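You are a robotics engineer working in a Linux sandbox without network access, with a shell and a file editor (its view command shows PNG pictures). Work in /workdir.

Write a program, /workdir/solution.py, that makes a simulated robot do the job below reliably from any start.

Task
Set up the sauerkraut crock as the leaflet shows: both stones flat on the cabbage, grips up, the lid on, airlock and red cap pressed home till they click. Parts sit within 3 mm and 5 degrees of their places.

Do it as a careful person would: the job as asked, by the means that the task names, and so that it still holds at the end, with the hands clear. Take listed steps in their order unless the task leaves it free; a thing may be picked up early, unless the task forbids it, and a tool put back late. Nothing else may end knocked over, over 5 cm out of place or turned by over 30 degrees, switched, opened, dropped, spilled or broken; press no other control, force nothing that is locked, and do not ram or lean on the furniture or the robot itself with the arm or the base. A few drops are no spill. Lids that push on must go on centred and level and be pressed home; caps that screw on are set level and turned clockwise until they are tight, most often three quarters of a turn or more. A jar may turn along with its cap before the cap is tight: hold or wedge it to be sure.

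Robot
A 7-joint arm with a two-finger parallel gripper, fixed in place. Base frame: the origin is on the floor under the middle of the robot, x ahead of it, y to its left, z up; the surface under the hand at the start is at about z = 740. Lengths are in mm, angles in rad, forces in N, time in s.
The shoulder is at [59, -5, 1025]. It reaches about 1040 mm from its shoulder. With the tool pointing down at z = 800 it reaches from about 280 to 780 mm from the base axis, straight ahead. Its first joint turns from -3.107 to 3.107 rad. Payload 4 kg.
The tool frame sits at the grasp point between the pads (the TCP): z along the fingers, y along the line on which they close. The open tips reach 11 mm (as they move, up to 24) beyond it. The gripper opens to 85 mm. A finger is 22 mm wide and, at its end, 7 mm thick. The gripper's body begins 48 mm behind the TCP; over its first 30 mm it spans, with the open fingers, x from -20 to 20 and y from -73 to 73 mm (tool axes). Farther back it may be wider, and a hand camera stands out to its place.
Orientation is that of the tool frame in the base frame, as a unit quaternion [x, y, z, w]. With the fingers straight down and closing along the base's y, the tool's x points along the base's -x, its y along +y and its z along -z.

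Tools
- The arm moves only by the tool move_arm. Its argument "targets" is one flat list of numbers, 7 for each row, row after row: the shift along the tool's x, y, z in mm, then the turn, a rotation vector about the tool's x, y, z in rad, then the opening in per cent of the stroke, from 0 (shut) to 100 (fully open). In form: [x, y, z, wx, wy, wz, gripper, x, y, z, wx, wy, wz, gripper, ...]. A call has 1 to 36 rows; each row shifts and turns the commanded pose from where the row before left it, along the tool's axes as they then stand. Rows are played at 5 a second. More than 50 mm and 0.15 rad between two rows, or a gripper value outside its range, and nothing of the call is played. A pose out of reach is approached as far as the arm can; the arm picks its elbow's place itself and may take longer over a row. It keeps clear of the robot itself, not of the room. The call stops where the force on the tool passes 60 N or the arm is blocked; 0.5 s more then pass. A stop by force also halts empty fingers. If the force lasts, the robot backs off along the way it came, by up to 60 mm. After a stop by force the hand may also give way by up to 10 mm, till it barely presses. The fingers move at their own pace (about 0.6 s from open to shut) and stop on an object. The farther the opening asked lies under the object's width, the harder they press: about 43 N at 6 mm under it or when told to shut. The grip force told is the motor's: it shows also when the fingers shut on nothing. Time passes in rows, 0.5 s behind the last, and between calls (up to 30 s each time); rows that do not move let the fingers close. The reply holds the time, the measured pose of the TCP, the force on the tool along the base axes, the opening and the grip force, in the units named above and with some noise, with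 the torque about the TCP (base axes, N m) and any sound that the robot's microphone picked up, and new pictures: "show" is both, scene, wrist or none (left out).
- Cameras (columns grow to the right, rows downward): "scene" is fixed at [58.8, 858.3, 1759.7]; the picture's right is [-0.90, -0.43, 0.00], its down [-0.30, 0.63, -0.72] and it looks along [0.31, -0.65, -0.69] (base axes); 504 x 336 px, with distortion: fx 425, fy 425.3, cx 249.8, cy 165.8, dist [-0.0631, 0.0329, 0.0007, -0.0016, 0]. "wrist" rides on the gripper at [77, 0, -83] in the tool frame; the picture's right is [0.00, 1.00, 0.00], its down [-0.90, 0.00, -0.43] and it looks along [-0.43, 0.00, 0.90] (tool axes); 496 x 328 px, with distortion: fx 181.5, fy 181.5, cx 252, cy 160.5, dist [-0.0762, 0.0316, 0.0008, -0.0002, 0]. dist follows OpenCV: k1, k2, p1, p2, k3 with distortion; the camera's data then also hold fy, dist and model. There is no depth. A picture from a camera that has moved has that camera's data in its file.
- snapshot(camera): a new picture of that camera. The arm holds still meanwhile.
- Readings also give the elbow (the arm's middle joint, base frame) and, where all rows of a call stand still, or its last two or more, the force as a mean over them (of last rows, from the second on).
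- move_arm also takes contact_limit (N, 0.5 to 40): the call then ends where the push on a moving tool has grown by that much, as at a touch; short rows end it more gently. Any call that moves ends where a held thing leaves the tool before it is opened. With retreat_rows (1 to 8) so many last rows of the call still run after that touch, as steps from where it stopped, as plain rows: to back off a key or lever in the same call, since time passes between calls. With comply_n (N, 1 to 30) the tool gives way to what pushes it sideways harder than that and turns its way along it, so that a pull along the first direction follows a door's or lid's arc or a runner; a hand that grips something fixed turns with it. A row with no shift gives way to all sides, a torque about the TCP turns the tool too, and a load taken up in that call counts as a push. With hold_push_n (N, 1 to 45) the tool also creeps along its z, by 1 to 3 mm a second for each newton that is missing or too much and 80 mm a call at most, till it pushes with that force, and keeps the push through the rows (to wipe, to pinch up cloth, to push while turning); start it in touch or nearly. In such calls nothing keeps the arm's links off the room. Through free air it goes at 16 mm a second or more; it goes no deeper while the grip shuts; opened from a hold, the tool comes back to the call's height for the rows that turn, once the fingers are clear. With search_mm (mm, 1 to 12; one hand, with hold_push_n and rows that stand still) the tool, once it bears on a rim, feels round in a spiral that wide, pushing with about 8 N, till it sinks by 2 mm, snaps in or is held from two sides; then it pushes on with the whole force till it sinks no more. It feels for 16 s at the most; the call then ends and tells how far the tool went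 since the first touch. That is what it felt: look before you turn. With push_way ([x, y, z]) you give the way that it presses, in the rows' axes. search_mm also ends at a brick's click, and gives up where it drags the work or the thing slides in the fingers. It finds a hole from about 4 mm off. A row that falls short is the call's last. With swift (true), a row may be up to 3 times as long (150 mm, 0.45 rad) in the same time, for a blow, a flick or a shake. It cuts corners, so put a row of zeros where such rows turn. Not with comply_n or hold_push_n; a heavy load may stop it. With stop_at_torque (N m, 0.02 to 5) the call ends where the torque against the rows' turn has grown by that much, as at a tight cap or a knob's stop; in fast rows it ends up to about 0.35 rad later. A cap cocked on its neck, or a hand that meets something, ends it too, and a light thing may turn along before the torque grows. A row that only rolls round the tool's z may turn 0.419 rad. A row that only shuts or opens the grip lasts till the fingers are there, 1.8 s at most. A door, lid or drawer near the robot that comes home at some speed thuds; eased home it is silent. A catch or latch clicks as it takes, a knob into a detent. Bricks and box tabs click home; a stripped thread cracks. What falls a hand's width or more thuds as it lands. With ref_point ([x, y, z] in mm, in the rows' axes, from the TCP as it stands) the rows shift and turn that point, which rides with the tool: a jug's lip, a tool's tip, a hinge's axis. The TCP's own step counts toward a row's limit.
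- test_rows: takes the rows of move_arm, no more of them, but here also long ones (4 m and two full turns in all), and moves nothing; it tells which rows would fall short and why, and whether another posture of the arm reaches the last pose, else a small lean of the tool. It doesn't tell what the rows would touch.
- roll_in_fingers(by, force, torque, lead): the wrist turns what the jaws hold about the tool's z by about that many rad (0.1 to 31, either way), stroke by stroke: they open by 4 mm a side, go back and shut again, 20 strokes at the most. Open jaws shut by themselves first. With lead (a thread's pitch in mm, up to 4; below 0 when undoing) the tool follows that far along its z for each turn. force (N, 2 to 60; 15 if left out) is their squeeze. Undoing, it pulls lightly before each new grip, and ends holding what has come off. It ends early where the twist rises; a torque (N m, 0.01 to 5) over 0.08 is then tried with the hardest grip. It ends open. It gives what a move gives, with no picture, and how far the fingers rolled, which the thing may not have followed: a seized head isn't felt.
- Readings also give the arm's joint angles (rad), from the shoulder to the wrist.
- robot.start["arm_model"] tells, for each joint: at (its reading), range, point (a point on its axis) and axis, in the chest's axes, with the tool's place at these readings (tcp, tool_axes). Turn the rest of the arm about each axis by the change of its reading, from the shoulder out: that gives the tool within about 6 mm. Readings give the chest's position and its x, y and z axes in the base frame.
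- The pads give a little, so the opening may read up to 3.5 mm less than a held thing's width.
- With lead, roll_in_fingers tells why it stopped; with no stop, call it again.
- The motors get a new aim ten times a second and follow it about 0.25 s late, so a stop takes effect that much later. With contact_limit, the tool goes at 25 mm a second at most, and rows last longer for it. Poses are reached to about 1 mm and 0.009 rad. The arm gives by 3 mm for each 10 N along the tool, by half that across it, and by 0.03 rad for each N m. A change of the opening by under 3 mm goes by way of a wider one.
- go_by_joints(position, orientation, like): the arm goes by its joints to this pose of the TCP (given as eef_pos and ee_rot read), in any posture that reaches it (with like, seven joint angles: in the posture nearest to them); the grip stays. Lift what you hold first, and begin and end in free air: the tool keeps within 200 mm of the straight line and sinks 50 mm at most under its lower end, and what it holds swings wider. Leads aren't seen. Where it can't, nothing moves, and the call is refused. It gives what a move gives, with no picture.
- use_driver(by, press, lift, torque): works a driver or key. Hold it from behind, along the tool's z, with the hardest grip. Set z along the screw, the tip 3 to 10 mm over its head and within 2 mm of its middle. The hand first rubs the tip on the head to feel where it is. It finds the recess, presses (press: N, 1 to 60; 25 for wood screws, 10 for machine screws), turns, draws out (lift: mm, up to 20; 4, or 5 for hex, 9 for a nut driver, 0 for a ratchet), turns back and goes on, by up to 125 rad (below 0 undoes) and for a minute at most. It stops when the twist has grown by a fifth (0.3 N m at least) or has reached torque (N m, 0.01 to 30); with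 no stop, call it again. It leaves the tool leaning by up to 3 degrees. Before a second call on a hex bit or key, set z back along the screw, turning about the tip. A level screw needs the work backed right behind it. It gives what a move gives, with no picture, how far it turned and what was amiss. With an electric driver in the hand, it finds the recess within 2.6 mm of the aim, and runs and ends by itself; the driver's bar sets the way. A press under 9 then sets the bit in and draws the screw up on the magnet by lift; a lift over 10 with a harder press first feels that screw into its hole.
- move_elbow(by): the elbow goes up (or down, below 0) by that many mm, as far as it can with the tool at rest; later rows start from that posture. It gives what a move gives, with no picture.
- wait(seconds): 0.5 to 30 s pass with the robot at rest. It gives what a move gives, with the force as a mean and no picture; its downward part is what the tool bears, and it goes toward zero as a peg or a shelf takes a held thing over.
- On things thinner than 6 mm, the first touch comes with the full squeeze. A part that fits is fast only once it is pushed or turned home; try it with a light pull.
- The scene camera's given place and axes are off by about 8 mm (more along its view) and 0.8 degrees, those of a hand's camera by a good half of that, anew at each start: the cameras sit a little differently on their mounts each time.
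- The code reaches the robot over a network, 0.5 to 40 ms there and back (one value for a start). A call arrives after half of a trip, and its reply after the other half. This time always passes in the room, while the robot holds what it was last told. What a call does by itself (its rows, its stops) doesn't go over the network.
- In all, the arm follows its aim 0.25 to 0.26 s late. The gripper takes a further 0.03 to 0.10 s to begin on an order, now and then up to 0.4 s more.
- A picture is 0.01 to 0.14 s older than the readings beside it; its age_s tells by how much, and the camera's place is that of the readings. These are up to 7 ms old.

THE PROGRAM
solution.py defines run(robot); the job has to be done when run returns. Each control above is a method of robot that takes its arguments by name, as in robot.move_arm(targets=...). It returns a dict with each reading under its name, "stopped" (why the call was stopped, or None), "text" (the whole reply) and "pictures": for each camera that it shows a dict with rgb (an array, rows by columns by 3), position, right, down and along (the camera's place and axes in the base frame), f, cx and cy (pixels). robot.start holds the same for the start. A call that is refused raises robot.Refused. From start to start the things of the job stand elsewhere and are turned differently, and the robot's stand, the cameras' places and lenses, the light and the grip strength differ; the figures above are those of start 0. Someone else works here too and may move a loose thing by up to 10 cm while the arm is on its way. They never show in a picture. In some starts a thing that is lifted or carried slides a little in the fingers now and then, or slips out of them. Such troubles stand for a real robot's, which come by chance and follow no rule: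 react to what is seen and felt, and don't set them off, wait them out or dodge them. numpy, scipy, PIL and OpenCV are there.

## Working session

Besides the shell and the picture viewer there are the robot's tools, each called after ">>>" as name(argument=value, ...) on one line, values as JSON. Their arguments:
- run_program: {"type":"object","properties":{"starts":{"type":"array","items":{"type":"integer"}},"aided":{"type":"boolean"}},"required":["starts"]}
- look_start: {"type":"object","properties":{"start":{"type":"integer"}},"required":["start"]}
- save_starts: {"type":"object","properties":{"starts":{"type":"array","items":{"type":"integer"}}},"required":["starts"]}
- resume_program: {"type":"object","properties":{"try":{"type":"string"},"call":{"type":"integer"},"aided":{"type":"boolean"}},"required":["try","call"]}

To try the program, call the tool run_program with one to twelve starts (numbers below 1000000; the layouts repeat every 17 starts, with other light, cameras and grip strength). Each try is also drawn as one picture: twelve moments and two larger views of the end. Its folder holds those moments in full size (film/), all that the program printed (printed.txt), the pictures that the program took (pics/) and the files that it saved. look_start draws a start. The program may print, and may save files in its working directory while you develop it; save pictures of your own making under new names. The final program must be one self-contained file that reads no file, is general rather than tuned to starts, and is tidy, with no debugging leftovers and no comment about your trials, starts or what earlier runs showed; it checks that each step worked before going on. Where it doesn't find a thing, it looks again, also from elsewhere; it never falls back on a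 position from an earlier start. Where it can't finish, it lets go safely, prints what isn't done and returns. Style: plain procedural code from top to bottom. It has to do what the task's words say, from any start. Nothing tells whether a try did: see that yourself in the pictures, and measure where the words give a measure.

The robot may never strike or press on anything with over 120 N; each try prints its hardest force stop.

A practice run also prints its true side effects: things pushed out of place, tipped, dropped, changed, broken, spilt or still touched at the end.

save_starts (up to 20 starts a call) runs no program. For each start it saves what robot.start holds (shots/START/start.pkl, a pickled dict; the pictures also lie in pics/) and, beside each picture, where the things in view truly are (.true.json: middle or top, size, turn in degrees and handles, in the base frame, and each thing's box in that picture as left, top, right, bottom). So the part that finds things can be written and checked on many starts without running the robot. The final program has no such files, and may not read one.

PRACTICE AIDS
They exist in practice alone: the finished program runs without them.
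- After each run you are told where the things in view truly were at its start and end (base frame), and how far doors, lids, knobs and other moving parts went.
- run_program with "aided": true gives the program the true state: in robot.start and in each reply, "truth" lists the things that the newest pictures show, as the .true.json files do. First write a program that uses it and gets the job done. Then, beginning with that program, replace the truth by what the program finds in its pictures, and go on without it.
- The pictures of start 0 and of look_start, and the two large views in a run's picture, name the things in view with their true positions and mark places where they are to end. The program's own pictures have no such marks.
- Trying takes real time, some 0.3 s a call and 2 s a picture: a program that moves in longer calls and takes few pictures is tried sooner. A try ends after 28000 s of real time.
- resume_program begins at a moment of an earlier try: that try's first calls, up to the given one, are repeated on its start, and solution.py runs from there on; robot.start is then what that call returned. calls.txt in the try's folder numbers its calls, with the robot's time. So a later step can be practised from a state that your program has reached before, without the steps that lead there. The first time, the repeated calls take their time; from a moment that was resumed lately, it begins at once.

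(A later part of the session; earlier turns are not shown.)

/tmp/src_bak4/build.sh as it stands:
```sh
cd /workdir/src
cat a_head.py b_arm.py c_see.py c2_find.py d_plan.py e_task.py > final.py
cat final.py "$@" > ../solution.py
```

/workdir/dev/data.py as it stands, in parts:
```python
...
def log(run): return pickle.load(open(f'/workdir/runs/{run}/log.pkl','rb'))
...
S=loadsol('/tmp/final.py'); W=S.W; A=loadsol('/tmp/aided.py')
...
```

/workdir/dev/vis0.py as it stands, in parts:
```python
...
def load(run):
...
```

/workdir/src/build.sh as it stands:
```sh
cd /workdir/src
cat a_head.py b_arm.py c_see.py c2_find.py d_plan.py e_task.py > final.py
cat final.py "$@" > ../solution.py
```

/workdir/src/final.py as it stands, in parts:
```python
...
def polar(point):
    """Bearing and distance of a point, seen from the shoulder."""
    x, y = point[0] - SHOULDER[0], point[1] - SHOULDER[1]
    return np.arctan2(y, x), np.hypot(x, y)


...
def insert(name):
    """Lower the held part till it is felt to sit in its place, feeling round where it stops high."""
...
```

```bash
cd /workdir; cat src/c_see.py
```

```text
# ---------------------------------------------------------------- pictures

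# Where the hand camera sits in the tool frame, by design; calibrate() corrects it.
MOUNT = shift(77, 0, -83.3) @ turn(y=np.radians(-25.5)) @ turn(z=np.pi / 2)


def project(view, points):
    """Pixels of points given in the base frame."""
    local = apply(inverse(view["tool"] @ W["mount"]), points)
    x, y = (local[:, :2] / np.maximum(local[:, 2:], 1)).T
    k1, k2, p1, p2, k3 = view["dist"]
    r2 = np.minimum(x * x + y * y, 4)
    gain = 1 + r2 * (k1 + r2 * (k2 + r2 * k3))
    bent = np.column_stack([x * gain + 2 * p1 * x * y + p2 * (r2 + 2 * x * x),
                            y * gain + p1 * (r2 + 2 * y * y) + 2 * p2 * x * y])
    return bent * view["lens"][[0, 1], [0, 1]] + view["lens"][:2, 2]


def rays(view, pixels):
    """The camera's place and the unit directions in which it sees these pixels."""
    camera = view["tool"] @ W["mount"]
    flat = cv2.undistortPoints(np.float64(pixels)[:, None], view["lens"], view["dist"])[:, 0]
    ways = np.column_stack([flat, np.ones(len(flat))]) @ camera[:3, :3].T
    return camera[:3, 3], ways / np.linalg.norm(ways, axis=1, keepdims=True)


def covered(view, clouds, margin):
    """The pixels that these convex shapes cover, widened by a margin."""
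    mask = np.zeros(view["rgb"].shape[:2], np.uint8)
    for cloud in clouds:
        cv2.fillConvexPoly(mask, cv2.convexHull(np.int32(project(view, cloud).clip(-2000, 2000).round())), 1)
    return cv2.dilate(mask, np.ones((2 * margin + 1, 2 * margin + 1))) > 0


def hand_pixels(view):
    boxes = [corners(box) for box in finger_boxes(view["opening"]) + [(-38, 38, 0, 38, -85, -59)]]
    return covered(view, [apply(view["tool"], box * (1, side, 1)) for box in boxes for side in (1, -1)], 2)


def between(image, low, high, soft):
    return np.clip(np.minimum(image - low, high - image) / soft + 0.5, 0, 1)


def table_colour(rgb):
    light = rgb.mean(2)
    return np.maximum(np.median(rgb[light >= np.percentile(light, 65)], 0), 1)


def develop(view):
    """Balance a picture so that the table is white, and add its colour channels and colour classes."""
    rgb = view["rgb"] / (W["tint"] * table_colour(view["rgb"]).mean())
    light, red, warm = rgb.mean(2), rgb[..., 0] - rgb[..., 1], rgb[..., 0] - rgb[..., 2]
    view.update(light=light, dark=-light, red=red, warm=warm, cool=-3 * warm, hidden=hand_pixels(view))
    red, warm = red / (light + 0.02), warm / (light + 0.02)
    view.update(tan=red.clip(-0.05, 0.25), pink=red.clip(0, 0.7))
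    view["is red"] = between(red, 0.8, 9, 0.3)
    view["is brown"] = between(red, 0.2, 0.9, 0.15) * between(light, -1, 0.45, 0.15)
    view["is tan"] = between(red, 0.07, 0.5, 0.06) * between(light, 0.25, 9, 0.12)
    view["is wood"] = view["is tan"] * between(warm, 0.38, 9, 0.4)
    view["is clear"] = between(red, -0.3, -0.02, 0.05) * between(light, 0.45, 9, 0.1)
    view["is white"] = between(warm, -0.2, 0.2, 0.05) * between(light, 0.5, 9, 0.1)
    return view


def look():
    """A picture from the hand, with the pose and the opening at which it was taken."""
    reply = note(W["robot"].move_arm(targets=[0.0] * 6 + [100 * W["asked"] / STROKE], show="wrist"))
    return make_view(reply["pictures"]["wrist"])


def make_view(picture):
    lens = [[picture["f"], 0, picture["cx"]], [0, picture.get("fy", picture["f"]), picture["cy"]], [0, 0, 1]]
    return develop(dict(tool=W["tool"], opening=W["opening"], rgb=np.float32(picture["rgb"]), lens=np.array(lens),
                        dist=np.array(picture.get("dist", np.zeros(5)), float)))


def sample(image, pixels, order=1):
    return map_coordinates(image, np.moveaxis(pixels, -1, 0)[::-1], order=order, mode="nearest")


def in_sight(view, pixels, hidden):
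    height, width = hidden.shape
    inside = ((pixels > 3) & (pixels < (width - 4, height - 4))).all(-1)
    return inside & ~sample(hidden, pixels, 0)


# ---------------------------------------------------------------- fitting outlines

def silhouette(view, cloud):
    """Points about 2 pixels apart on a convex shape's outline, with their pixels and outward normals."""
    local = apply(inverse(view["tool"] @ W["mount"]), cloud)
    flat = local[:, :2] / np.maximum(local[:, 2:], 1) * view["lens"][0, 0]
    hull = cv2.convexHull(np.float32(flat), returnPoints=False)[:, 0]
    hull = np.append(hull, hull[0])
    run = np.append(0, np.cumsum(np.linalg.norm(np.diff(flat[hull], axis=0), axis=1)))
    stations = np.linspace(0, run[-1], int(np.clip(run[-1] / 2, 16, 240)), endpoint=False) + 0.01
    side = np.clip(np.searchsorted(run, stations) - 1, 0, len(hull) - 2)
    way = cloud[hull[side + 1]] - cloud[hull[side]]
    points = cloud[hull[side]] + way * ((stations - run[side]) / np.diff(run)[side])[:, None]
    pixels = project(view, points)
    along = project(view, points + 0.01 * way) - pixels
    return points, pixels, along[:, ::-1] * (1, -1) / np.linalg.norm(along, axis=1, keepdims=True)


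def edge_steps(view, channel, pixels, normals, reach):
    """How much the channel falls outward, in half pixels from -reach to reach across an outline.

    "any" takes a step of either sign, and "line" the height of a thin red line.
    """
    stations = np.arange(-reach - 1, reach + 1.01, 0.5)
    across = pixels[:, None] + stations[:, None] * normals[:, None]
    along = (normals[:, ::-1] * (1, -1))[:, None]

    def steps(image):
        profile = sum(sample(image, across + side * along) for side in (-1, 0, 1)) / 6
        return profile[:, :-4] + profile[:, 1:-3] - profile[:, 3:-1] - profile[:, 4:]

    if channel == "line":
        return sum(sample(view["red"], across[:, 2:-2] + side * along) for side in (-1, 0, 1))
    if channel == "any":
        return np.sqrt(steps(view["light"]) ** 2 + steps(view["warm"]) ** 2)
    return steps(view[channel])


def edge_offsets(view, channel, pixels, normals, reach):
    """Where along each normal the nearest strong edge lies, and whether there is one."""
    steps = edge_steps(view, channel, pixels, normals, reach)
    stations = np.linspace(-reach, reach, steps.shape[1])
    peaks = (steps[:, 1:-1] > steps[:, :-2]) & (steps[:, 1:-1] >= steps[:, 2:])
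    best = (peaks * steps[:, 1:-1] * np.exp(-0.5 * (stations[1:-1] / reach) ** 2)).argmax(1)
    rows = np.arange(len(best))
    before, peak, after = (steps[rows, best + k] for k in range(3))
    offsets = stations[best + 1] + 0.25 * (before - after) / np.minimum(before - 2 * peak + after, -1e-6)
    return offsets, peaks[rows, best] & (peak > 0.02)


def edge_points(view, outline, pose, reach):
    """The points of an outline that have an edge near, their pixels, normals and offsets, and the count in sight.

    An outline is a convex cloud, the channel in which it is bright, and clouds that hide parts of it.
    """
    cloud, channel, screens = outline
    points, pixels, normals = silhouette(view, apply(pose, cloud))
    seen = in_sight(view, pixels, view["hidden"] | covered(view, [apply(pose, screen) for screen in screens], 1))
    if channel == "line":
        eye = (view["tool"] @ W["mount"])[:3, 3]
        seen &= ((points - apply(pose, cloud.mean(0))) * (eye - points)).sum(1) > 0
    offsets, found = edge_offsets(view, channel, pixels, normals, reach)
    return points[seen & found], pixels[seen & found], normals[seen & found], offsets[seen & found], seen.sum()


def fit(outlines, pose, views, pivot, leeway, reaches=(7, 4, 3, 2, 2)):
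    """Move a pose until its outlines lie on the pictures' edges.

    `leeway` tells how far the pose may shift and turn along the axes of `pivot`.
    Returns the pose and the share of the visible outline that found its edge.
    """
    leeway = np.array(leeway, float)
    free = np.flatnonzero(leeway)
    nudges = [pivot @ shift(*step[:3]) @ turn(*step[3:]) @ inverse(pivot) for step in 1e-3 * np.eye(6)[free]]
    change, moved, share = np.zeros(6), pose, 0.0
    for reach in reaches:
        slopes, offsets, visible = [], [], 0
        for view, outline in itertools.product(views, outlines):
            points, pixels, normals, offset, count = edge_points(view, outline, moved, reach)
            slopes.append(np.transpose([((project(view, apply(nudge, points)) - pixels) * normals).sum(1) * 1e3
                                        for nudge in nudges]))
            offsets.append(offset)
            visible += count
        slopes, offsets = np.vstack(slopes), np.concatenate(offsets)
        if len(offsets) < 10:
            return pose, 0.0
        step = np.zeros(len(free))
        for scale in np.linspace(0.6, 0.2, 8) * reach:
            weighted = slopes.T / (1 + ((offsets - slopes @ step) / scale) ** 2)
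            step = np.linalg.solve(weighted @ slopes + np.diag(leeway[free] ** -2),
                                   weighted @ offsets - change[free] * leeway[free] ** -2)
        change[free] += step
        moved = pivot @ shift(*change[:3]) @ turn(*change[3:]) @ inverse(pivot) @ pose
        share = (np.abs(offsets - slopes @ step) < 1).sum() / visible
    return moved, share


def pad_outlines(opening):
    y, tip = opening / 2 - 0.3, tip_reach(opening) - 1
    pad = np.vstack([corners((-9.4, 9.4, y, y + 8, tip - 1, tip)), corners((-10.4, 10.4, y, y + 8, tip - 36, tip - 35))])
    screens = [corners((-13, 13, y + 6, y + 15, tip - 44, tip - 8)), corners((-16, 16, y - 4, y + 20, tip - 49, tip - 33))]
    return [(pad * (1, side, 1), "dark", [screen * (1, side, 1) for screen in screens]) for side in (1, -1)]


def calibrate(views):
    """Measure the camera's tint, and its place on the hand from where it shows the pads."""
    light = np.sort([view["light"] for view in views], 0)[-2:].mean(0)
    clean = dict(views[0], tool=np.eye(4), dark=-light, hidden=np.zeros(light.shape, bool))
    outlines = pad_outlines(np.mean([view["opening"] for view in views]))
    points, _, normals = map(np.vstack, zip(*(silhouette(clean, cloud) for cloud, _, _ in outlines)))
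    tips = points[:, 2] > points[:, 2].max() - 9

    def contrast(offset):
        pixels = project(clean, points[tips] + offset)
        step = sample(light, pixels + 2 * normals[tips]) - sample(light, pixels - 2 * normals[tips])
        return np.minimum(step, 0.4).mean()

    rough = shift(*max(itertools.product(np.arange(-15, 15.1, 2), repeat=3), key=contrast))
    pose, share = fit(outlines, rough, [clean], W["mount"], (9, 9, 9, 0.002, 0.002, 0.01), (4, 3, 2, 2, 2))
    if share > 0.5:
        W["mount"] = inverse(pose) @ W["mount"]
    W["pads"] = (clean, outlines)
    tint = np.median([table_colour(view["rgb"]) / table_colour(view["rgb"]).mean() for view in views], 0)
    W["tint"] = tint / tint.mean()
    for view in views:
        develop(view)


def refine_mount(sightings):
    """Adjust the camera's place on the hand, along with the things' places, till all pictures agree.

    A sighting is a list of pictures, a thing's outlines and its pose.
    """
    pads, outlines = W["pads"]
    edges = []
    for index, (views, outlines, pose) in enumerate([([pads], outlines, np.eye(4))] + sightings):
        for view, outline in itertools.product(views, outlines):
            points, pixels, normals, offsets, _ = edge_points(view, outline, pose, 3)
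            edges.append((index, view, points, pixels + offsets[:, None] * normals, normals))

    def misfit(change):
        W["mount"] = MOUNT @ shift(*change[:3]) @ turn(*change[3:6] / 600)
        shifts = np.vstack([np.zeros(3), np.column_stack([change[6:].reshape(-1, 2), np.zeros(len(sightings))])])
        return np.concatenate([((project(view, points + shifts[index]) - pixels) * normals).sum(1)
                               for index, view, points, pixels, normals in edges] + [change[:6] / 10])

    start = inverse(MOUNT) @ W["mount"]
    start = np.concatenate([start[:3, 3], 600 * rotvec(start), np.zeros(2 * len(sightings))])
    misfit(least_squares(misfit, start, loss="cauchy", f_scale=0.5, max_nfev=15).x)


# ---------------------------------------------------------------- the leaflet

def find_leaflet(views):
    """Points on the leaflet's sloping face, from marks that two pictures share."""
    sift, marks, points = cv2.SIFT_create(contrastThreshold=0.02), [], [np.zeros((0, 3))]
    for view in views:
        keys, codes = sift.detectAndCompute(np.uint8(np.clip(210 * view["light"], 0, 255)), np.uint8(~view["hidden"]))
        if len(keys) > 2:
            marks.append((*rays(view, [key.pt for key in keys]), codes))
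    for (eye_a, ways_a, codes_a), (eye_b, ways_b, codes_b) in itertools.combinations(marks, 2):
        pairs = [(m.queryIdx, m.trainIdx) for m, n in cv2.BFMatcher().knnMatch(codes_a, codes_b, 2)
                 if m.distance < 0.8 * n.distance]
        for i, j in pairs:
            a, b = ways_a[i], ways_b[j]
            (s, t), *_ = np.linalg.lstsq(np.column_stack([a, -b]), eye_b - eye_a, rcond=None)
            if a @ b < 0.985 and min(s, t) > 0 and np.linalg.norm(eye_a + s * a - eye_b - t * b) < 5:
                points.append([eye_a + s * a])
    points = np.vstack(points)
    points = points[(points[:, 2] > TABLE + 40) & (points[:, 2] < TABLE + LEAFLET[2])]
    width, depth, height = LEAFLET
    best = (0, None, None)
    for heading in W["bearing"] + np.radians(np.arange(-60, 60.1, 1)):
        local = apply(turn(z=-heading), points)
        foot = local[:, 0] - (local[:, 2] - TABLE) * depth / height
        near = np.abs(foot[:, None] - foot) < 6
        if len(near) and near.sum(1).max() > best[0]:
            on_face = near[near.sum(1).argmax()]
            best = (on_face.sum(), heading, np.median(foot[on_face]), *np.percentile(local[on_face, 1], (4, 96)))
    if best[0] < 12:
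        return np.zeros((0, 3))
    _, heading, foot, right, left = best
    right, left = min(right - 20, left + 20 - width), max(left + 20, right - 20 + width)
    face = [(foot + depth * up, y, TABLE + height * up) for up in np.linspace(0, 1, 28)
            for y in np.arange(right, left + 6, 12)]
    return apply(turn(z=heading), face)
```

```bash
cd /workdir; cat src/c2_find.py src/d_plan.py
```

```text
# ---------------------------------------------------------------- recognising things

# The colour class of each shape, the height at which it shows best, and its number of headings.
LOOKS = {"crock": ("is brown", 122, 1), "lid": ("is brown", 11, 1), "cap": ("is red", 7, 1),
         "holder": ("is wood", 20, 36), "stone": ("is tan", 10, 36), "airlock": ("is clear", 15.5, 48)}
BAND = rings((74.7, 95.5), (74.1, 123), (72.4, 126.5))
HALF, TAN_HALF = (np.vstack([half_disc(58.5 + rim, 1.5 - rim, z) for z in (0.5, 16.9)]) for rim in (-0.2, 0.4))
RIM, KNOB, GROMMET = rings((73.2, 10.2), (73.2, 12.1)), rings((19.5, 20), (19.5, 36)), ring(10.5, 35.2)
BODY, STEM, MARK = rings((15.5, 22), (15.5, 84)), rings((4, 0), (4, 22)), ring(15.6, 52)
CAP = rings((17.6, 0), (18.65, 3), (18.65, 12.6))
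BAR_TOP, BAR_FOOT = corners((-20, 20, 19.3, 32.5, 35, 35.5)), corners((-19, 19, 20.6, 31.2, 17, 28))
BAND_UNDER_LID, BODY_ON_LID = BAND - (0, 0, SEAT["lid"][1]), BODY + (0, 0, SEAT["airlock"][1])
OUTLINES = {"crock": [(BAND, "dark", [])],
            "stone": [(TAN_HALF, "tan", [corners(BAR)])],
            "lid": [(RIM, "dark", [KNOB])],
            "cap": [(CAP, "pink", [])],
            "holder": [(corners(BOUNDS["holder"]), "tan", [])],
            "airlock": [(BODY, "cool", [STEM]), (STEM, "cool", [BODY]), (MARK, "line", [])]}
# The outlines by which the parts are measured on the crock.
SEATED = {"stone": [(BAR_TOP, "light", [BAR_FOOT])],
          "lid": [(RIM, "dark", [BAND_UNDER_LID, BODY_ON_LID]), (GROMMET, "dark", [])],
          "airlock": [(BODY, "light", [])],
          "cap": [(CAP, "red", [])]}
# Where they show their colour there.
PATCH = {"lid": ring(45, 16), "airlock": rings((11, 45), (11, 65), (11, 84)), "cap": ring(11, 12.6)}
# The outlines by which they are measured between the fingers.
HELD = {"stone": [(HALF, "any", [corners(BAR)])],
        "lid": OUTLINES["lid"],
        "airlock": [(BODY, "cool", [STEM]), (BODY, "any", [STEM]), (STEM, "any", [BODY])] + 2 * [(MARK, "line", [])],
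        "cap": [(CAP * (1.015, 1.015, 1), "red", [])]}


def distance_outside(shape, x, y):
    """How far points lie outside a shape seen from above, with the thing's middle at the origin."""
    if shape == "stone":
        return np.maximum(np.hypot(x, y + 30) - 58, -28.5 - y)
    if shape == "holder":
        return np.maximum(abs(x), abs(y)) - 35
    if shape == "airlock":
        return np.minimum(np.maximum(abs(x + 11) - 31, abs(y) - 15.5), np.maximum(abs(x - 30) - 12, abs(y) - 5))
    if shape == "crock":
        return abs(np.hypot(x, y) - 68) - 7
    return np.hypot(x, y) - BOUNDS[shape][1]


def from_above(views, channel, grid):
    """A colour class at a grid of points, as the mean over the pictures that show them."""
    total, count = 0.006, 0.02
    for view in views:
        pixels = project(view, grid.reshape(-1, 3))
        seen = in_sight(view, pixels, view["hidden"])
        total, count = total + seen * sample(view[channel], pixels), count + seen
    return np.float32(total / count).reshape(grid.shape[:2])


def level_grid(centre, reach, cell, z):
    steps = np.arange(-int(reach / cell), int(reach / cell) + 1) * cell
    return np.dstack(np.broadcast_arrays(centre[0] + steps, centre[1] + steps[:, None], z))


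def scan(shape, views, centre, reach, floor=TABLE):
    """A score up to 1, and the pose near `centre` at which a shape and its colour fit best."""
    channel, height, count = LOOKS[shape]
    cell, size = 2.0 if reach < 300 else 3.0, 90 if count == 1 else 70
    grid = level_grid(centre, reach + size, cell, floor + height)
    plan = from_above(views, channel, grid)
    away = np.linalg.norm(grid[..., :2] - centre[:2], axis=2)
    allowed = (away <= reach) & (grid[..., :2] @ W["table"][:, :2].T + W["table"][:, 2] < 0).all(2)
    best = (-1.0, None)
    for angle in headings(count):
        x, y, _ = np.moveaxis(apply(turn(z=-angle), level_grid((0, 0), size, cell, 0)), 2, 0)
        outside = distance_outside(shape, x, y)
        inner, outer = outside < 0, (outside > 1.5) & (outside < 11)
        scores = cv2.filter2D(plan, -1, inner / inner.sum() - outer / outer.sum()) - 0.05 * away / max(reach, 100)
        scores[~allowed] = -1
        if scores.max() > best[0]:
            x, y, _ = grid.reshape(-1, 3)[scores.argmax()]
            best = (scores.max(), resting(shape, x, y, angle, floor))
    return best


def screened(view, clouds):
    """The picture with the pixels of these convex shapes taken as hidden."""
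    camera = view["tool"] @ W["mount"]
    ahead = [cloud[apply(inverse(camera), cloud)[:, 2] > 20] for cloud in clouds]
    return dict(view, hidden=view["hidden"] | covered(view, [cloud for cloud in ahead if len(cloud) > 2], 2))


def find_table(views):
    """The edges of the table top, as rows a, b, c with a x + b y + c below 0 inside."""
    grid = level_grid(from_polar(W["bearing"], 500, 0), 700, 10, TABLE)
    white = cv2.erode(np.uint8(from_above(views, "is white", grid) > 0.6), np.ones((3, 3)))
    _, labels, stats, _ = cv2.connectedComponentsWithStats(white)
    return ConvexHull(grid[labels == 1 + stats[1:, cv2.CC_STAT_AREA].argmax(), :2]).equations


def stacked():
    """The crock and the parts that rest in or on it."""
    return {"crock"} | {name for name, pose in W["things"].items() if pose[2, 3] > TABLE + 45 and name != W["held"]}


def without_others(name, views):
    """The pictures without the held part and, for a thing on the table, without all other things."""
    clouds = [apply(pose, SKIN[KIND[other]]) for other, pose in W["things"].items() if other not in (name, W["held"])]
    clouds = [] if name in stacked() else clouds + [W["leaflet"]]
    if W["held"]:
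        return [screened(view, clouds + [apply(view["tool"] @ W["in hand"], SKIN[KIND[W["held"]]])]) for view in views]
    return [screened(view, clouds) for view in views]


def values_at(views, channel, points):
    """A channel's mean at these points, over the pictures that show most of them; else nan."""
    values = []
    for view in views:
        pixels = project(view, points)
        seen = in_sight(view, pixels, view["hidden"])
        if seen.mean() > 0.5:
            values.append(sample(view[channel], pixels[seen]).mean())
    return np.mean(values) if values else np.nan


def stem_evidence(pose, views):
    """How well an airlock lies this way round: its stem shows, and the water at that end is bluer."""
    stem = [values_at(views, "is clear", apply(pose, [(0, y, z) for z in range(2, 13)])) for y in (-8, -2, 2, 8)]
    halves = [values_at(views, "cool", apply(pose, [(0, y, z + dz) for y in range(-9, 10, 3) for dz in (-4, 0, 4)]))
              for z in (34, 72)]
    return np.nan_to_num(np.dot((-1, 1, 1, -1), stem), nan=0.1) + 5 * np.nan_to_num(halves[0] - halves[1])


def open_side_up(pose, views):
    """Whether the cap shows its dark inside."""
    inside, edge = (values_at(views, "red", apply(pose, ring(radius, 12.6))) for radius in (12.5, 16.8))
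    W["dbg2"] = inside / edge
    return inside < 0.75 * edge


def settle(name, starts, outlines, views, leeway=5.0, least_share=0.35):
    """The best fit of a level thing's place and heading from these starts; None where none fits."""
    fits = []
    for pose in starts:
        centre = middle(name, pose)
        turns = KIND[name] in ("stone", "holder") or abs(pose[2, 2]) < 0.5
        nearest = min(np.linalg.norm((view["tool"] @ W["mount"])[:3, 3] - centre) for view in views)
        reach = int(np.clip(200 * leeway / nearest, 3, 8))
        fits.append(fit(outlines, pose, views, shift(*centre), (leeway, leeway, 0, 0, 0, 0.1 * turns), (reach, reach, 3, 2, 2)))
    pose, share = max(fits, key=lambda option: option[1])
    W["dbg"] = (W["dbg"][0], share)
    return pose if share > least_share else None


def detect(name, views, centre, reach):
    """The pose of a thing on the table; None where it isn't seen."""
    kind, views = KIND[name], without_others(name, views)
    score, pose = scan(kind, views, centre, reach)
    W["dbg"] = (score, 0)
    if score < 0.2:
        return None
    starts = [pose, pose @ shift(z=106) @ turn(x=np.pi)] if kind == "airlock" else [pose]
    if name in W["things"] and np.linalg.norm(middle(name, pose) - centre) < 15:
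        starts.append(W["things"][name])
    pose = settle(name, starts, OUTLINES[kind], views)
    if pose is not None and kind == "airlock":
        known = W["things"][name][:3, 2] if reach <= 10 else np.zeros(3)
        pose = max(pose, pose @ shift(z=104) @ turn(x=np.pi),
                   key=lambda option: stem_evidence(option, views) + known @ option[:3, 2])
        pose = settle(name, [pose], OUTLINES[kind], views, 3)
    if pose is not None and kind == "cap":
        W["cap upside down"] = open_side_up(pose, views)
    return pose


def find_things(views, names):
    """Look for these things anywhere on the table."""
    for name in names:
        pose = detect(name, views, from_polar(W["bearing"], 520, 0), 520)
        if pose is not None:
            W["things"][name] = pose
        if name == "crock" and not len(W["leaflet"]):
            W["leaflet"] = find_leaflet(without_others("lid", views))


def follow_crock(views, reach):
    """Find the crock again, open or closed, and move along what it bears; tells whether it is there."""
    old = W["things"]["crock"]
    if "lid" in stacked():
        score, pose = scan("lid", views, old[:3, 3], reach, TABLE + SEAT["lid"][1])
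        outline = np.vstack([BAND, RIM + (0, 0, SEAT["lid"][1])])
    else:
        (score, pose), outline = scan("crock", views, old[:3, 3], reach), BAND
    W["dbg"] = (score, 0)
    starts = [shift(*pose[:2, 3], TABLE), old][:1 + (np.linalg.norm((pose - old)[:2, 3]) < 25)]
    pose = settle("crock", starts, [(outline, "dark", [])], views) if score > 0.15 else None
    if pose is None:
        return False
    for name in stacked():
        W["things"][name] = shift(*(pose - old)[:3, 3]) @ W["things"][name]
    return True


def stone_in_crock(name, views):
    """The pose of a stone on the cabbage, by its colour and its bright grip; None where there is none."""
    poses = [seat_pose(name, angle) @ shift(x, y) for angle in headings(72) for x in (-4, 0, 4) for y in range(-24, 5, 3)]
    for other in stacked() - {name, "crock"}:
        poses = [pose for pose in poses if np.linalg.norm(middle(name, pose) - middle(other, W["things"][other])) > 40]
    spots = ([(x, y, 36) for x in range(-16, 17, 8) for y in (22, 26, 30)],
             [(x, y, 36) for x in range(-16, 17, 8) for y in (14, 38)] + [(-26, 26, 36), (26, 26, 36)],
             half_disc(44, 8, 17)[::3])
    grip, beside, body = (from_above(views, channel, np.array([apply(pose, points) for pose in poses])).mean(1)
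                          for channel, points in zip(("light", "light", "is tan"), spots))
    scores = grip - beside + 0.3 * body
    W["dbg"] = (scores.max(), 0)
    starts = [poses[scores.argmax()], W["things"][name]]
    return settle(name, starts[:1 + (apart(*starts)[1] < 0.3)], SEATED["stone"], views, 3) if scores.max() > 0.3 else None


def part_on_crock(name, views):
    """The pose of the lid, the airlock or the cap in its place; None where it isn't there."""
    pose = W["things"][name]
    if values_at(views, LOOKS[name][0], apply(pose, PATCH[name])) < 0.2:
        return None
    return settle(name, [pose], SEATED[name], views, 2, 0.5)


def relocate(name, views, reach=130):
    """Measure a thing again, on the table or on the crock; tells whether it is there."""
    old, kind = W["things"][name], KIND[name]
    if name in stacked():
        views = without_others(name, views)
        if not follow_crock(views, reach):
            return False
        if name == "crock":
            return True
        pose = stone_in_crock(name, views) if kind == "stone" else part_on_crock(name, views)
    else:
        pose = detect(name, views, middle(name, old), reach)
    if pose is not None:
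        W["things"][name] = shift(*(pose - old)[:3, 3]) @ old if kind in ("lid", "cap") else pose
    return pose is not None


def check_hand(view):
    """Measure how the held part sits between the fingers, where it may have slid or swung."""
    name, tool = W["held"], view["tool"]
    old, outlines = tool @ W["in hand"], HELD[KIND[name]]
    pivot = shift(*apply(tool, (0, 0, 15))) @ turn(z=heading_of(tool))
    swings = [pivot @ turn(y=angle) @ inverse(pivot) @ old for angle in (0, -0.13, 0.13, -0.26, 0.26)]
    starts = [raised(pose, height) for pose in swings for height in (0, -6, 6)] + [raised(old, -12), raised(old, 12)]
    starts += [tool @ shift(z=depth) @ W["in hand"] for depth in (-7, 7)]
    leeway = (0.25 if name in MATE else 1.5, 0.2, 4, 0, 0.03, 0)

    def merit(option):
        pose, share = option
        return share - np.dot((0.006, 0.25), apart(pivot, pose @ inverse(old) @ pivot))

    pose, share = max((fit(outlines, start, [view], pivot, leeway, (5, 4, 3, 2, 2)) for start in starts), key=merit)
    unmoved = fit(outlines, old, [view], tool, (0.1, 0.1, 0.1, 0, 0, 0), (2,))[1]
    W["dbg"] = (unmoved, share)
    if share > max(unmoved + 0.15, 0.5) and np.linalg.norm(apply(pose - old, SKIN[KIND[name]]), axis=1).max() > 2:
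        W["in hand"] = shift(y=(inverse(tool) @ (old - pose))[1, 3]) @ inverse(tool) @ pose


# ---------------------------------------------------------------- choosing grips

def pinch(point, floor, heading, lean, width):
    """The tool pose whose pads close on a point while their lowest corner stays at `floor`."""
    z = floor + tip_reach(width) * np.cos(lean) + 11 * abs(np.sin(lean))
    back = (z - point[2]) * np.tan(lean)
    return tool_pose((point[0] - back * np.cos(heading), point[1] - back * np.sin(heading), z), heading, lean)


def grips(name):
    """The ways to hold a part. `final` marks those with which it can go into its place."""
    found = []

    def add(pose, width, price, final=True):
        for room, extra in ((26, 0), (14, 0.4), (6, 1.5)):
            found.append(dict(pose=pose, width=width, opening=min(width + room, STROKE), price=price + extra, final=final))

    if KIND[name] == "stone":
        for side, lean in itertools.product(range(4), np.radians([0, 12, 24, 34])):
            width = 41 if side % 2 else 14
            add(pinch((0, 25.9, 29), 20.5, side * np.pi / 2, lean, width), width, 1.5 * (side % 2) + 5 * lean ** 2)
    elif name == "airlock":
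        for along, lean in itertools.product((50, 60), np.radians([45, 38, 52])):
            price = (along - 50) / 10 + 4 * abs(lean - np.pi / 4)
            add(inverse(LYING) @ pinch((42 - along, 0, 15.5), 2.5, 0, lean, 31), 31, price)
        for along, side, lean in itertools.product((52, 36, 70), (0, np.pi), np.radians([0, 15, 30, 45, -15])):
            price = abs(along - 52) / 20 + abs(lean)
            add(inverse(LYING) @ pinch((42 - along, 0, 15.5), 3, side, lean, 31), 31, price, final=False)
        for side, lean in itertools.product((-np.pi / 2, np.pi / 2), np.radians([0, 12, 24, 36])):
            add(inverse(LYING) @ pinch((-11, 0, 27), 21.5, side, lean, 62), 62, 3 + 2 * lean, final=False)
    else:
        height, floor, width = (29, 21.5, 39) if name == "lid" else (7.5, 2.0, 37.5)
        for lean in np.radians([0, 6, 11, 20, 30]):
            add(pinch((0, 0, height), floor, 0, lean, width), width, 12 * (lean - 0.15) ** 2)
        for lean in np.radians([-24, -12, 40, 48]):
            add(pinch((0, 0, height), floor, 0, lean, width), width, 12 * (lean - 0.15) ** 2, final=False)
    return found


def likenesses(name, pose):
    """The poses that can't be told from this one: a round part looks the same at every heading."""
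    if KIND[name] == "stone" or pose[2, 2] < 0.5:
        return [pose]
    return [pose @ turn(z=angle) for angle in headings(24)]


def seat_pose(name, heading):
    below, height = SEAT[name]
    return shift(*apply(W["things"][below], (0, 0, height))) @ turn(z=heading)


def seat_headings(name):
    """The headings that a part may have in its place. A stone has to face the one that is in already."""
    if KIND[name] != "stone":
        return headings(24)
    if MATE[name] in stacked():
        x, y, _ = W["things"][MATE[name]][:3, 0]
        return [np.arctan2(-y, -x)]
    return [W["split"] + np.pi * (name == "second stone")]


def best_pick(name, pose, grip, points):
    """Price and pose (among its likenesses) for taking a part with this grip."""
    options = []
    for like in likenesses(name, pose):
        tool = like @ grip["pose"]
        twist = abs(wrap(heading_of(tool) - polar(tool[:3, 3])[0]))
        options.append((grip["price"] + 0.2 * twist + strain(tool, grip["opening"], points), like))
    return min(options, key=lambda option: option[0])


def seat_prices(name, grip_pose, width, angles):
    """The price of setting a part into its place at each of these headings."""
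    points = obstacles(name, *(["airlock"] if name == "cap" else ["lid"] if name == "lid" else []))
    prices = []
    for angle in angles:
        tool = seat_pose(name, angle) @ grip_pose
        twist = abs(wrap(heading_of(tool) - polar(tool[:3, 3])[0]))
        prices.append(0.2 * twist + strain(tool, width + 10, points, HOVER + 10))
    return np.array(prices)


def final_grips(name, pose, angles):
    """Grips that take the part from `pose` to its place, each with its price for every heading."""
    points = obstacles(name)
    options, known = [], {}
    for grip in grips(name):
        price, like = best_pick(name, pose, grip, points) if grip["final"] else (np.inf, None)
        if np.isfinite(price):
            key = grip["pose"].tobytes()
            if key not in known:
                known[key] = seat_prices(name, grip["pose"], grip["width"], angles)
            options.append((price + known[key], dict(grip, like=like)))
    return options


def choose_split():
    """The heading of the line between the stones that suits the grips on both of them best."""
    angles = headings(24)
    first, second = (np.min([np.full(24, 50.0)] + [prices for prices, _ in final_grips(name, W["things"][name], angles)], 0)
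                     for name in ("first stone", "second stone"))
    W["split"] = angles[np.argmin(first + np.roll(second, 12))]


def direct_grip(name, pose):
    """The cheapest grip that takes the part from `pose` to its place, and its price."""
    options = [(prices.min(), grip) for prices, grip in final_grips(name, pose, seat_headings(name))]
    return min(options, key=lambda option: option[0], default=(np.inf, None))


def free_spots(name):
    """Open places on the table among the things, the nearest first."""
    here = middle(name, W["things"][name])[:2]
    points = obstacles(name)[:, :2]
    size = np.ptp(SKIN[KIND[name]], axis=0).max() / 2
    spots = []
    for offset in itertools.product(range(-450, 451, 30), repeat=2):
        spot = here + offset
        inside = max((edges @ (*spot, 1)).max() + margin for edges, margin in ((W["work area"], -40), (W["table"], 100)))
        if 430 < polar(spot)[1] < 640 and inside < 0:
            room = np.linalg.norm(points - spot, axis=1).min() - size
            if room > 15:
                spots.append((np.hypot(*offset) + 6 * max(60 - room, 0), spot))
    return [spot for _, spot in sorted(spots, key=lambda option: option[0])]


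def detour_grip(name):
    """A grip and a spot to lay the part down on first, where it can't go straight to its place."""
    points = obstacles(name)
    picks = [(*best_pick(name, W["things"][name], grip, points), grip) for grip in grips(name)]
    picks = sorted((pick for pick in picks if np.isfinite(pick[0])), key=lambda pick: pick[0])[:8]
    best = (np.inf, None)
    for spot in free_spots(name)[:24:4] if picks else []:
        for angle in polar(spot)[0] + headings(8):
            pose = resting(KIND[name], *spot, angle)
            onward = direct_grip(name, pose)[0]
            for price, like, grip in picks if np.isfinite(onward) else []:
                price += onward + strain(pose @ grip["pose"], grip["width"] + 20, points)
                if price < best[0]:
                    best = (price, dict(grip, like=like, detour=pose))
        if best[0] < picks[0][0] + 3:
            break
    return best


def choose_grip(name):
    price, grip = direct_grip(name, W["things"][name])
    if price > 5.5:
        other_price, other = detour_grip(name)
        if other_price + 1 < price:
            return other
    return grip if np.isfinite(price) else None


def quarter_turns(spot, heading):
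    """For each of the two quarter turns that bring a cap over: the grip, and the cap's middle before and after."""
    flat, on_edge = (shift(*spot, TABLE + height) @ turn(z=heading) for height in (6.5, 18.75))
    first, second = (tool_pose(corner, 0, np.radians(48)) @ shift(11 * side, 0, -tip_reach(37.5))
                     for corner, side in (((0, 0, -5), 1), ((5, 0, 0), -1)))
    return [(first, flat, on_edge), (second, on_edge, flat)]


def turning_place():
    """A spot and a heading with room for the hand to lean to both sides over the cap."""
    points, best = obstacles("cap"), (np.inf, None)
    for spot in free_spots("cap")[:60:4]:
        for heading in polar(spot)[0] + headings(12):
            grip, flat, _ = quarter_turns(spot, heading)[0]
            tools = [flat @ turn(y=angle) @ grip for angle in np.linspace(0, np.pi / 2, 5)]
            if least_gap(tools, 50, points) > 10:
                price = sum(strain(tool, 50, points, 40) for tool in tools[::2])
                best = min(best, (price, (spot, heading)), key=lambda option: option[0])
        if best[0] < 0.5:
            break
    return best[1]
```

```bash
cd /workdir; cat src/shim_log.py src/shim_check.py; cat dev/sub.py; ls runs/026 runs/025 | head -50
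```

```text
# ================= development shim
import pickle, time, traceback, types
np.set_printoptions(precision=1, suppress=True, linewidth=200)
LOG = []
_run = run
def run(robot):
    import inspect
    def wrapcall(fn):
        def call(**kw):
            r = getattr(robot, fn)(**kw)
            stack = [f.function for f in inspect.stack(0)[1:8]]
            e = {k: v for k, v in r.items() if k not in ('chest axes', 'chest position')}
            e.update(fn=fn, stack=stack, state=dict(things=dict(W.get('things', {})), tint=W.get('tint'), split=W.get('split'), moved=W.get('split unsure'), held=W.get('held'), inhand=W.get('in hand'), done=set(W.get('seated', ())), asked=W.get('asked'), mount=W.get('mount')), kw={k: v for k, v in kw.items() if k != 'targets'})
            LOG.append(e)
            heard = [l for l in r['text'].splitlines() if 'heard' in l or 'short' in l]
            if (heard and 'snap' not in heard[0]) or (r['stopped'] and 'as was asked' not in r['stopped']):
                print('  !', len(LOG), r['time_s'], stack[:4], heard, str(r['stopped'])[:150], np.array(r['eef_pos']), r['opening'])
            return r
        return call
    proxy = types.SimpleNamespace(start=robot.start, Refused=robot.Refused, **{f: wrapcall(f) for f in ('move_arm', 'snapshot', 'go_by_joints', 'wait')})
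    t0 = time.process_time()
    try:
        _run(proxy)
    except Exception:
        print(traceback.format_exc()[-900:])
    finally:
        print('END done', sorted(W['seated']), 't', LOG[-1]['time_s'], 'calls', len(LOG), 'pics', sum(bool(e.get('pictures')) for e in LOG), 'cpu %.0f' % (time.process_time() - t0))
        pickle.dump(dict(start=robot.start, log=LOG, leaflet=W['leaflet'], table=W.get('table')), open('log.pkl', 'wb'))

# compares what the program sees with the truth (aided runs); the program does not use the truth
TRUE = {"crock": "stoneware crock", "stone": "weighting stone", "lid": "crock lid", "airlock": "airlock", "cap": "red airlock cap", "holder": "airlock holder"}
def off_truth(name, pose):
    c = middle(name, pose)
    P = [t for e in LOG[-1:] for t in e.get('truth') or [] if t['name'] == TRUE[KIND[name]]]
    if not P: return None, None
    t = min(P, key=lambda t: np.linalg.norm(t['centre'] - c))
    return c - t['centre'], t
_relocate = relocate
def relocate(name, views, reach=130):
    old = W['things'][name]; ok = _relocate(name, views, reach)
    d, t = off_truth(name, W['things'][name]); moved = np.linalg.norm(middle(name, old) - middle(name, W['things'][name]))
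    if not ok or moved > 8 or (d is not None and np.linalg.norm(d) > 2.5):
        print('  see', len(LOG), name, ok, 'moved %.0f' % moved, 'err', d, 'dbg %.2f %.2f' % W['dbg'])
    return ok
_check = check_hand
def check_hand(view):
    r = _check(view); name = W['held']
    d, t = off_truth(name, W['tool'] @ W['in hand'])
    if d is not None and np.linalg.norm(d) > 1.8: print('  hand', len(LOG), name, W['tool'][:3, :3].T @ d, 'tilt', t['tilt'])
    return r
_choose = choose_grip
def choose_grip(name):
    g = _choose(name)
    if not g: print(name, 'NO GRIP')
    return g
def sub(path, *pairs):
    path='/workdir/src/'+path; s=open(path).read()
    for a,b in pairs:
        assert s.count(a)==1,(path,a,s.count(a))
        s=s.replace(a,b)
    open(path,'w').write(s)
ls: cannot access 'runs/025': No such file or directory
```

```bash
cd /workdir; ls runs | tail -30; ls runs/$(ls runs | tail -1); cat dev/calls.py; sed -n 1,60p dev/data.py
```

```text
022_start61
022_start62
022_start64
022_start65
023_start66
023_start67
023_start68
023_start69
023_start70
023_start71
023_start72
023_start73
023_start74
023_start75
023_start76
023_start77
024_start66
025_start78
025_start79
025_start80
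025_start81
025_start82
025_start83
025_start84
025_start85
025_start86
025_start87
025_start88
025_start89
026_start81
calls.txt
film
film.png
pics
printed.txt
solution.py
import os; os.environ['NOBUILD']='1'
from data import *
L=log(sys.argv[1])['log']
for i,e in enumerate(L,1):
    if int(sys.argv[2])<=i<=int(sys.argv[3]): print(i,e['time_s'],'/'.join(e['stack'][:4]),np.array(e['eef_pos']),'op',e['opening'],'F',np.array(e['wrist_force']),'PIC'*bool(e.get('pictures')),str(e['stopped'] or '')[:30])
import sys,glob,pickle,numpy as np,cv2,json
sys.path.insert(0,'/workdir/dev')
from mont import mont
from fake import loadsol
np.set_printoptions(precision=1,suppress=True,linewidth=200)
def log(run): return pickle.load(open(f'/workdir/runs/{run}/log.pkl','rb'))
def pics(run): return [e for e in log(run)['log'] if e.get('pictures') and 'wrist' in e['pictures']]
SURVEYS=[f'015_start{s}' for s in (0,1,4,5,6,7,8,9,10,11,12,13)]+[f'016_start{s}' for s in (14,15,16)]+['013_start2','013_start3']
def bgr(e): return np.ascontiguousarray(e['pictures']['wrist']['rgb'][...,::-1])
import os,subprocess
subprocess.run('sh /workdir/src/build.sh shim_log.py shim_truth.py; cp /workdir/solution.py /tmp/aided.py; cp /workdir/src/final.py /tmp/final.py',shell=True) if not os.environ.get('NOBUILD') else 0
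S=loadsol('/tmp/final.py'); W=S.W; A=loadsol('/tmp/aided.py')
def nominal():
    m=S.shift(77,0,-83.3)@S.turn(y=np.radians(-25.5))@S.turn(z=np.pi/2); return m
def view(e):
    W['clicks']=0; S.note(e); v=S.make_view(e['pictures']['wrist']); v['e']=e; return v
def begin(run,n=None):
    P=pics(run); W.clear(); W.update(mount=nominal(),tint=np.ones(3),things={},held=None,done=set(),seated=set(),leaflet=np.zeros((0,3)))
    sc=log(run)['start']['pictures']['scene']; W['bearing']=S.polar(sc['position']+sc['along']*(740-sc['position'][2])/sc['along'][2])[0]
    V=[view(e) for e in P if 'survey' in e['stack']]
    ok=S.calibrate(V)
    return V,P
def mounterr():
    d=S.inverse(nominal())@W['mount']; return np.r_[d[:3,3],np.degrees(S.rotvec(d))]
def show(v,clouds,centre=None,half=70,sc=3,gamma=.8,pts=None):
    c=S.project(v,np.array([centre],float))[0].astype(int)
    M=np.array([[sc,0,(half-c[0])*sc],[0,sc,(half-c[1])*sc]],float)
    im=cv2.warpAffine(np.clip((v['rgb']/255)**gamma*255,0,255).astype(np.uint8)[...,::-1].copy(),M,(int(2*half*sc),int(2*half*sc)),flags=cv2.INTER_CUBIC)
    for P in clouds:
        px=S.silhouette(v,P)[1][::2]
        for u,ok in zip(px*sc+M[:,2],S.in_sight(v,px,v['hidden'])): cv2.circle(im,(int(u[0]*16),int(u[1]*16)),12,(0,255,0) if ok else (255,0,255),-1,cv2.LINE_AA,4)
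    return im
NEW=[f'017_start{s}' for s in range(17,26)]
def restore(L,i):
    """state as it was when call i (1-based) was made; returns the view"""
    e=L['log'][i-1]; st=e['state']; W.clear()
    W.update({'mount':st['mount'],'tint':st['tint'],'things':dict(st['things']),'held':st['held'],'in hand':st['inhand'],'done':set(st['done']),'seated':set(st['done']),'width':0,'leaflet':L['leaflet'],'table':L['table'],'split':st['split'],'split unsure':bool(st['moved']),'asked':st['asked']})
    return view(e) if e.get('pictures') else None
def truepose(e,n,near):
    P=[A.true_pose(n,t,near) for t in e['truth'] if t['name']==A.TRUE[S.KIND[n]]]
    return min(P,key=lambda p:np.linalg.norm(S.middle(n,p)-S.middle(n,near))) if P else None
```

```bash
cd /workdir; cat runs/026_start81/printed.txt | cut -c1-260 | head -50; tail -45 runs/026_start81/solution.py; head -30 runs/025_start81/calls.txt | cut -c1-220
```

```text
[-8.3, 376.1, 1077.6]
(40, 0, 0) would fall short: row 1 (row 1: the arm would meet the robot's body; short by 20.0 mm and 0.0 rad; another posture of the arm reaches the last pose)
(0, 40, 0) would fall short: row 1 (row 1: the arm would meet the robot's body; short by 35.0 mm and 0.0 rad; another posture of the arm reaches the last pose)
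(-40, 0, 0) would fall short: row 1 (row 1: the arm would meet the robot's body; short by 40.0 mm and 0.0 rad; another posture of the arm reaches the last pose)
(0, -40, 0) would fall short: row 1 (row 1: the arm would meet the robot's body; short by 40.0 mm and 0.0 rad; another posture of the arm reaches the last pose)
(0, 0, 40) would fall short: row 1 (row 1: the arm would meet the robot's body; short by 25.0 mm and 0.0 rad; another posture of the arm reaches the last pose)
(0, 0, -40) every row is in reach
roll -0.5 every row is in reach
roll 0.5 every row is in reach
(40, 0, 0) would fall short: row 1 (row 1: the arm would meet the robot's body; short by 10.0 mm and 0.0 rad; another posture of the arm reaches the last pose)
(0, 40, 0) would fall short: row 1 (row 1: the arm would meet the robot's body; short by 40.0 mm and 0.0 rad; another posture of the arm reaches the last pose)
1.52 REFUSED it found no way there; nothing moved
1.2 OK [ 1.19  0.19 -0.01  1.54  0.    1.11 -0.  ]
1090 0.3 380 [' ok ', ' ok ', ' ok ', ' ok ', ' ok ']
1090 0.3 480 [' ok ', ' ok ', ' ok ', ' ok ', ' ok ']
1090 0.3 620 [' ok ', ' ok ', ' ok ', ' ok ', ' ok ']
1060 0.5 380 [' ok ', ' ok ', ' ok ', 'BODY', 'BODY']
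1060 0.5 480 [' ok ', ' ok ', ' ok ', ' ok ', ' ok ']
1060 0.5 620 [' ok ', ' ok ', ' ok ', ' ok ', ' ok ']
960 0.4 380 [' ok ', ' ok ', ' ok ', ' ok ', 'BODY']
960 0.4 480 [' ok ', ' ok ', ' ok ', ' ok ', ' ok ']
960 0.4 620 [' ok ', ' ok ', ' ok ', ' ok ', ' ok ']
850 0 380 [' ok ', ' ok ', ' ok ', ' ok ', ' ok ']
850 0 480 [' ok ', ' ok ', ' ok ', ' ok ', ' ok ']
850 0 620 [' ok ', ' ok ', ' ok ', ' ok ', ' ok ']
850 0.78 380 ['  - ', '  - ', '  - ', '  - ', '  - ']
850 0.78 480 ['  - ', '  - ', '  - ', '  - ', '  - ']
850 0.78 620 ['  - ', '  - ', '  - ', '  - ', '  - ']
780 0 380 [' ok ', ' ok ', ' ok ', ' ok ', ' ok ']
780 0 480 [' ok ', ' ok ', ' ok ', ' ok ', ' ok ']
780 0 620 [' ok ', ' ok ', ' ok ', ' ok ', ' ok ']
        choose_split()
        # One stone can nudge the other, so both are looked at again before the lid hides them.
        for name in (*MATE, *SEAT):
            if name not in W["things"] or not set_in_place(name):
                break
    overlook(W["bearing"], 480)
    undone = [name for name in SEAT if not in_place(name)]
    print("Not in place: " + ", ".join(undone) if undone else "The crock is set up.")

np.set_printoptions(precision=2, suppress=True, linewidth=200)
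def run(robot):
    W.update({"robot": robot, "things": {}, "leaflet": np.zeros((0, 3)), "held": None, "seated": set(), "asked": STROKE, "tint": np.ones(3), "mount": MOUNT})
    note(robot.start); W["aim"] = W["tool"]
    def test(goal):
        row = inverse(W['tool']) @ goal
        r = robot.test_rows(targets=[*row[:3, 3], *rotvec(row), 100])
        return r['text'].replace('\n', ' | ')[:170]
    def gj(goal, like=True):
        kw = dict(position=goal[:3, 3].tolist(), orientation=Rotation.from_matrix(goal[:3, :3]).as_quat().tolist())
        if like: kw['like'] = joints_for(goal).tolist()
        try:
            r = note(robot.go_by_joints(**kw)); W['aim'] = W['tool']; return 'OK %s' % np.array(r['joint angles'])
        except robot.Refused as e: return 'REFUSED ' + str(e)[:200]
    print(robot.start['eef_pos'])
    for d in ((40, 0, 0), (0, 40, 0), (-40, 0, 0), (0, -40, 0), (0, 0, 40), (0, 0, -40)): print(d, test(shift(*d) @ W['tool']))
    for a in (-0.5, 0.5): print('roll', a, test(W['tool'] @ turn(z=a)))
    rise(max(1090 - W["aim"][2, 3], 1))
    for d in ((40, 0, 0), (0, 40, 0)): print(d, test(shift(*d) @ W['tool']))
    for b in (1.52, 1.2, 0.8):
        out = gj(tool_pose(from_polar(b, 480, 1090), b, 0.3)); print(b, out)
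        if out[:2] == 'OK': break
    else:
        print('rows', play([shift(100, 30, 0) @ W['aim']]), W['tool'][:3, 3])
        print(gj(tool_pose(from_polar(0.8, 480, 1090), 0.8, 0.3)))
    for z, lean in ((1090, 0.3), (1060, 0.5), (960, 0.4), (850, 0), (850, 0.78), (780, 0)):
        for r in (380, 480, 620):
            out = []
            for b in (1.3, 1.5, 1.7, 1.9, 2.1):
                g = tool_pose(from_polar(b, r, z), b, lean)
                if joint_margin(g) < 0: out.append('  - '); continue
                poses = [W['tool']] + sweep(W['tool'], g)[::3] + [g]
                rows = [[*(inverse(p) @ q)[:3, 3], *rotvec(inverse(p) @ q), 100] for p, q in itertools.pairwise(poses)]
                t = robot.test_rows(targets=np.ravel(rows).tolist())['text']
                out.append('BODY' if 'body' in t else 'shrt' if 'short' in t and 'row ' in t else ' ok ')
            print(z, lean, r, out)
1 0.7 s move_arm
2 2.1 s move_arm
3 2.9 s move_arm
4 4.1 s wait
5 5.4 s move_arm
6 6.7 s wait
7 7.5 s move_arm
8 8.7 s wait
9 9.8 s move_arm
10 11.1 s wait
11 11.9 s move_arm
12 13.1 s wait
13 14.4 s move_arm
14 15.7 s wait
15 16.6 s move_arm
16 17.9 s wait
17 19.2 s move_arm
18 20.4 s wait
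19 21.2 s move_arm
20 22.4 s wait
21 23.8 s move_arm
22 25.0 s wait
23 25.8 s move_arm
24 27.0 s wait
25 28.4 s move_arm
26 29.6 s wait
27 30.4 s move_arm
28 31.6 s wait
29 32.8 s move_arm
30 34.0 s wait
```

```bash
cd /workdir; cat > /tmp/b.py <<'E'
import os; os.environ['NOBUILD']='1'
import sys; sys.path.insert(0,'/workdir/dev')
from data import *
rows={}
for d in sorted(glob.glob('/workdir/runs/02[0-5]_start*')):
    if not os.path.exists(d+'/log.pkl'): continue
    L=pickle.load(open(d+'/log.pkl','rb')); st=L['start']; n=int(d.split('start')[1])
    sc=st['pictures']['scene']; b=S.polar(sc['position']+sc['along']*(740-sc['position'][2])/sc['along'][2])
    g=[e for e in L['log'] if e['fn']=='go_by_joints' and 'survey' in e['stack'][:3]]
    print(n%17,n,'bear %.2f r %.0f'%b,np.array(st['eef_pos']),np.round(st['joint angles'],1),len(g))
E
python3 /tmp/b.py | sort -n | awk '{print}' | cut -c1-140
```

```text
5 39 bear 0.08 r 624 [ 452.4   81.  1079.4] [-0.6  0.4 -1.2  1.5  0.4  1.5  2.6] 1
8 42 bear 0.93 r 715 [ 422.1  282.8 1109.6] [ 0.6  0.4 -0.1  1.2  0.   1.6  2.4] 1
12 46 bear 1.07 r 667 [ 412.6  203.4 1074.7] [ 0.1  0.3 -0.6  1.5  0.2  1.4  2.5] 1
16 50 bear -0.38 r 583 [ 286.5 -359.8 1089.8] [-1.   0.3  0.1  1.4 -0.   1.5 -2.1] 1Traceback (most recent call last):
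  File "/tmp/b.py", line 8, in <module>
    sc=st['pictures']['scene']; b=S.polar(sc['position']+sc['along']*(740-sc['position'][2])/sc['along'][2])
       ~~~~~~~~~~~~~~^^^^^^^^^
KeyError: 'scene'
```

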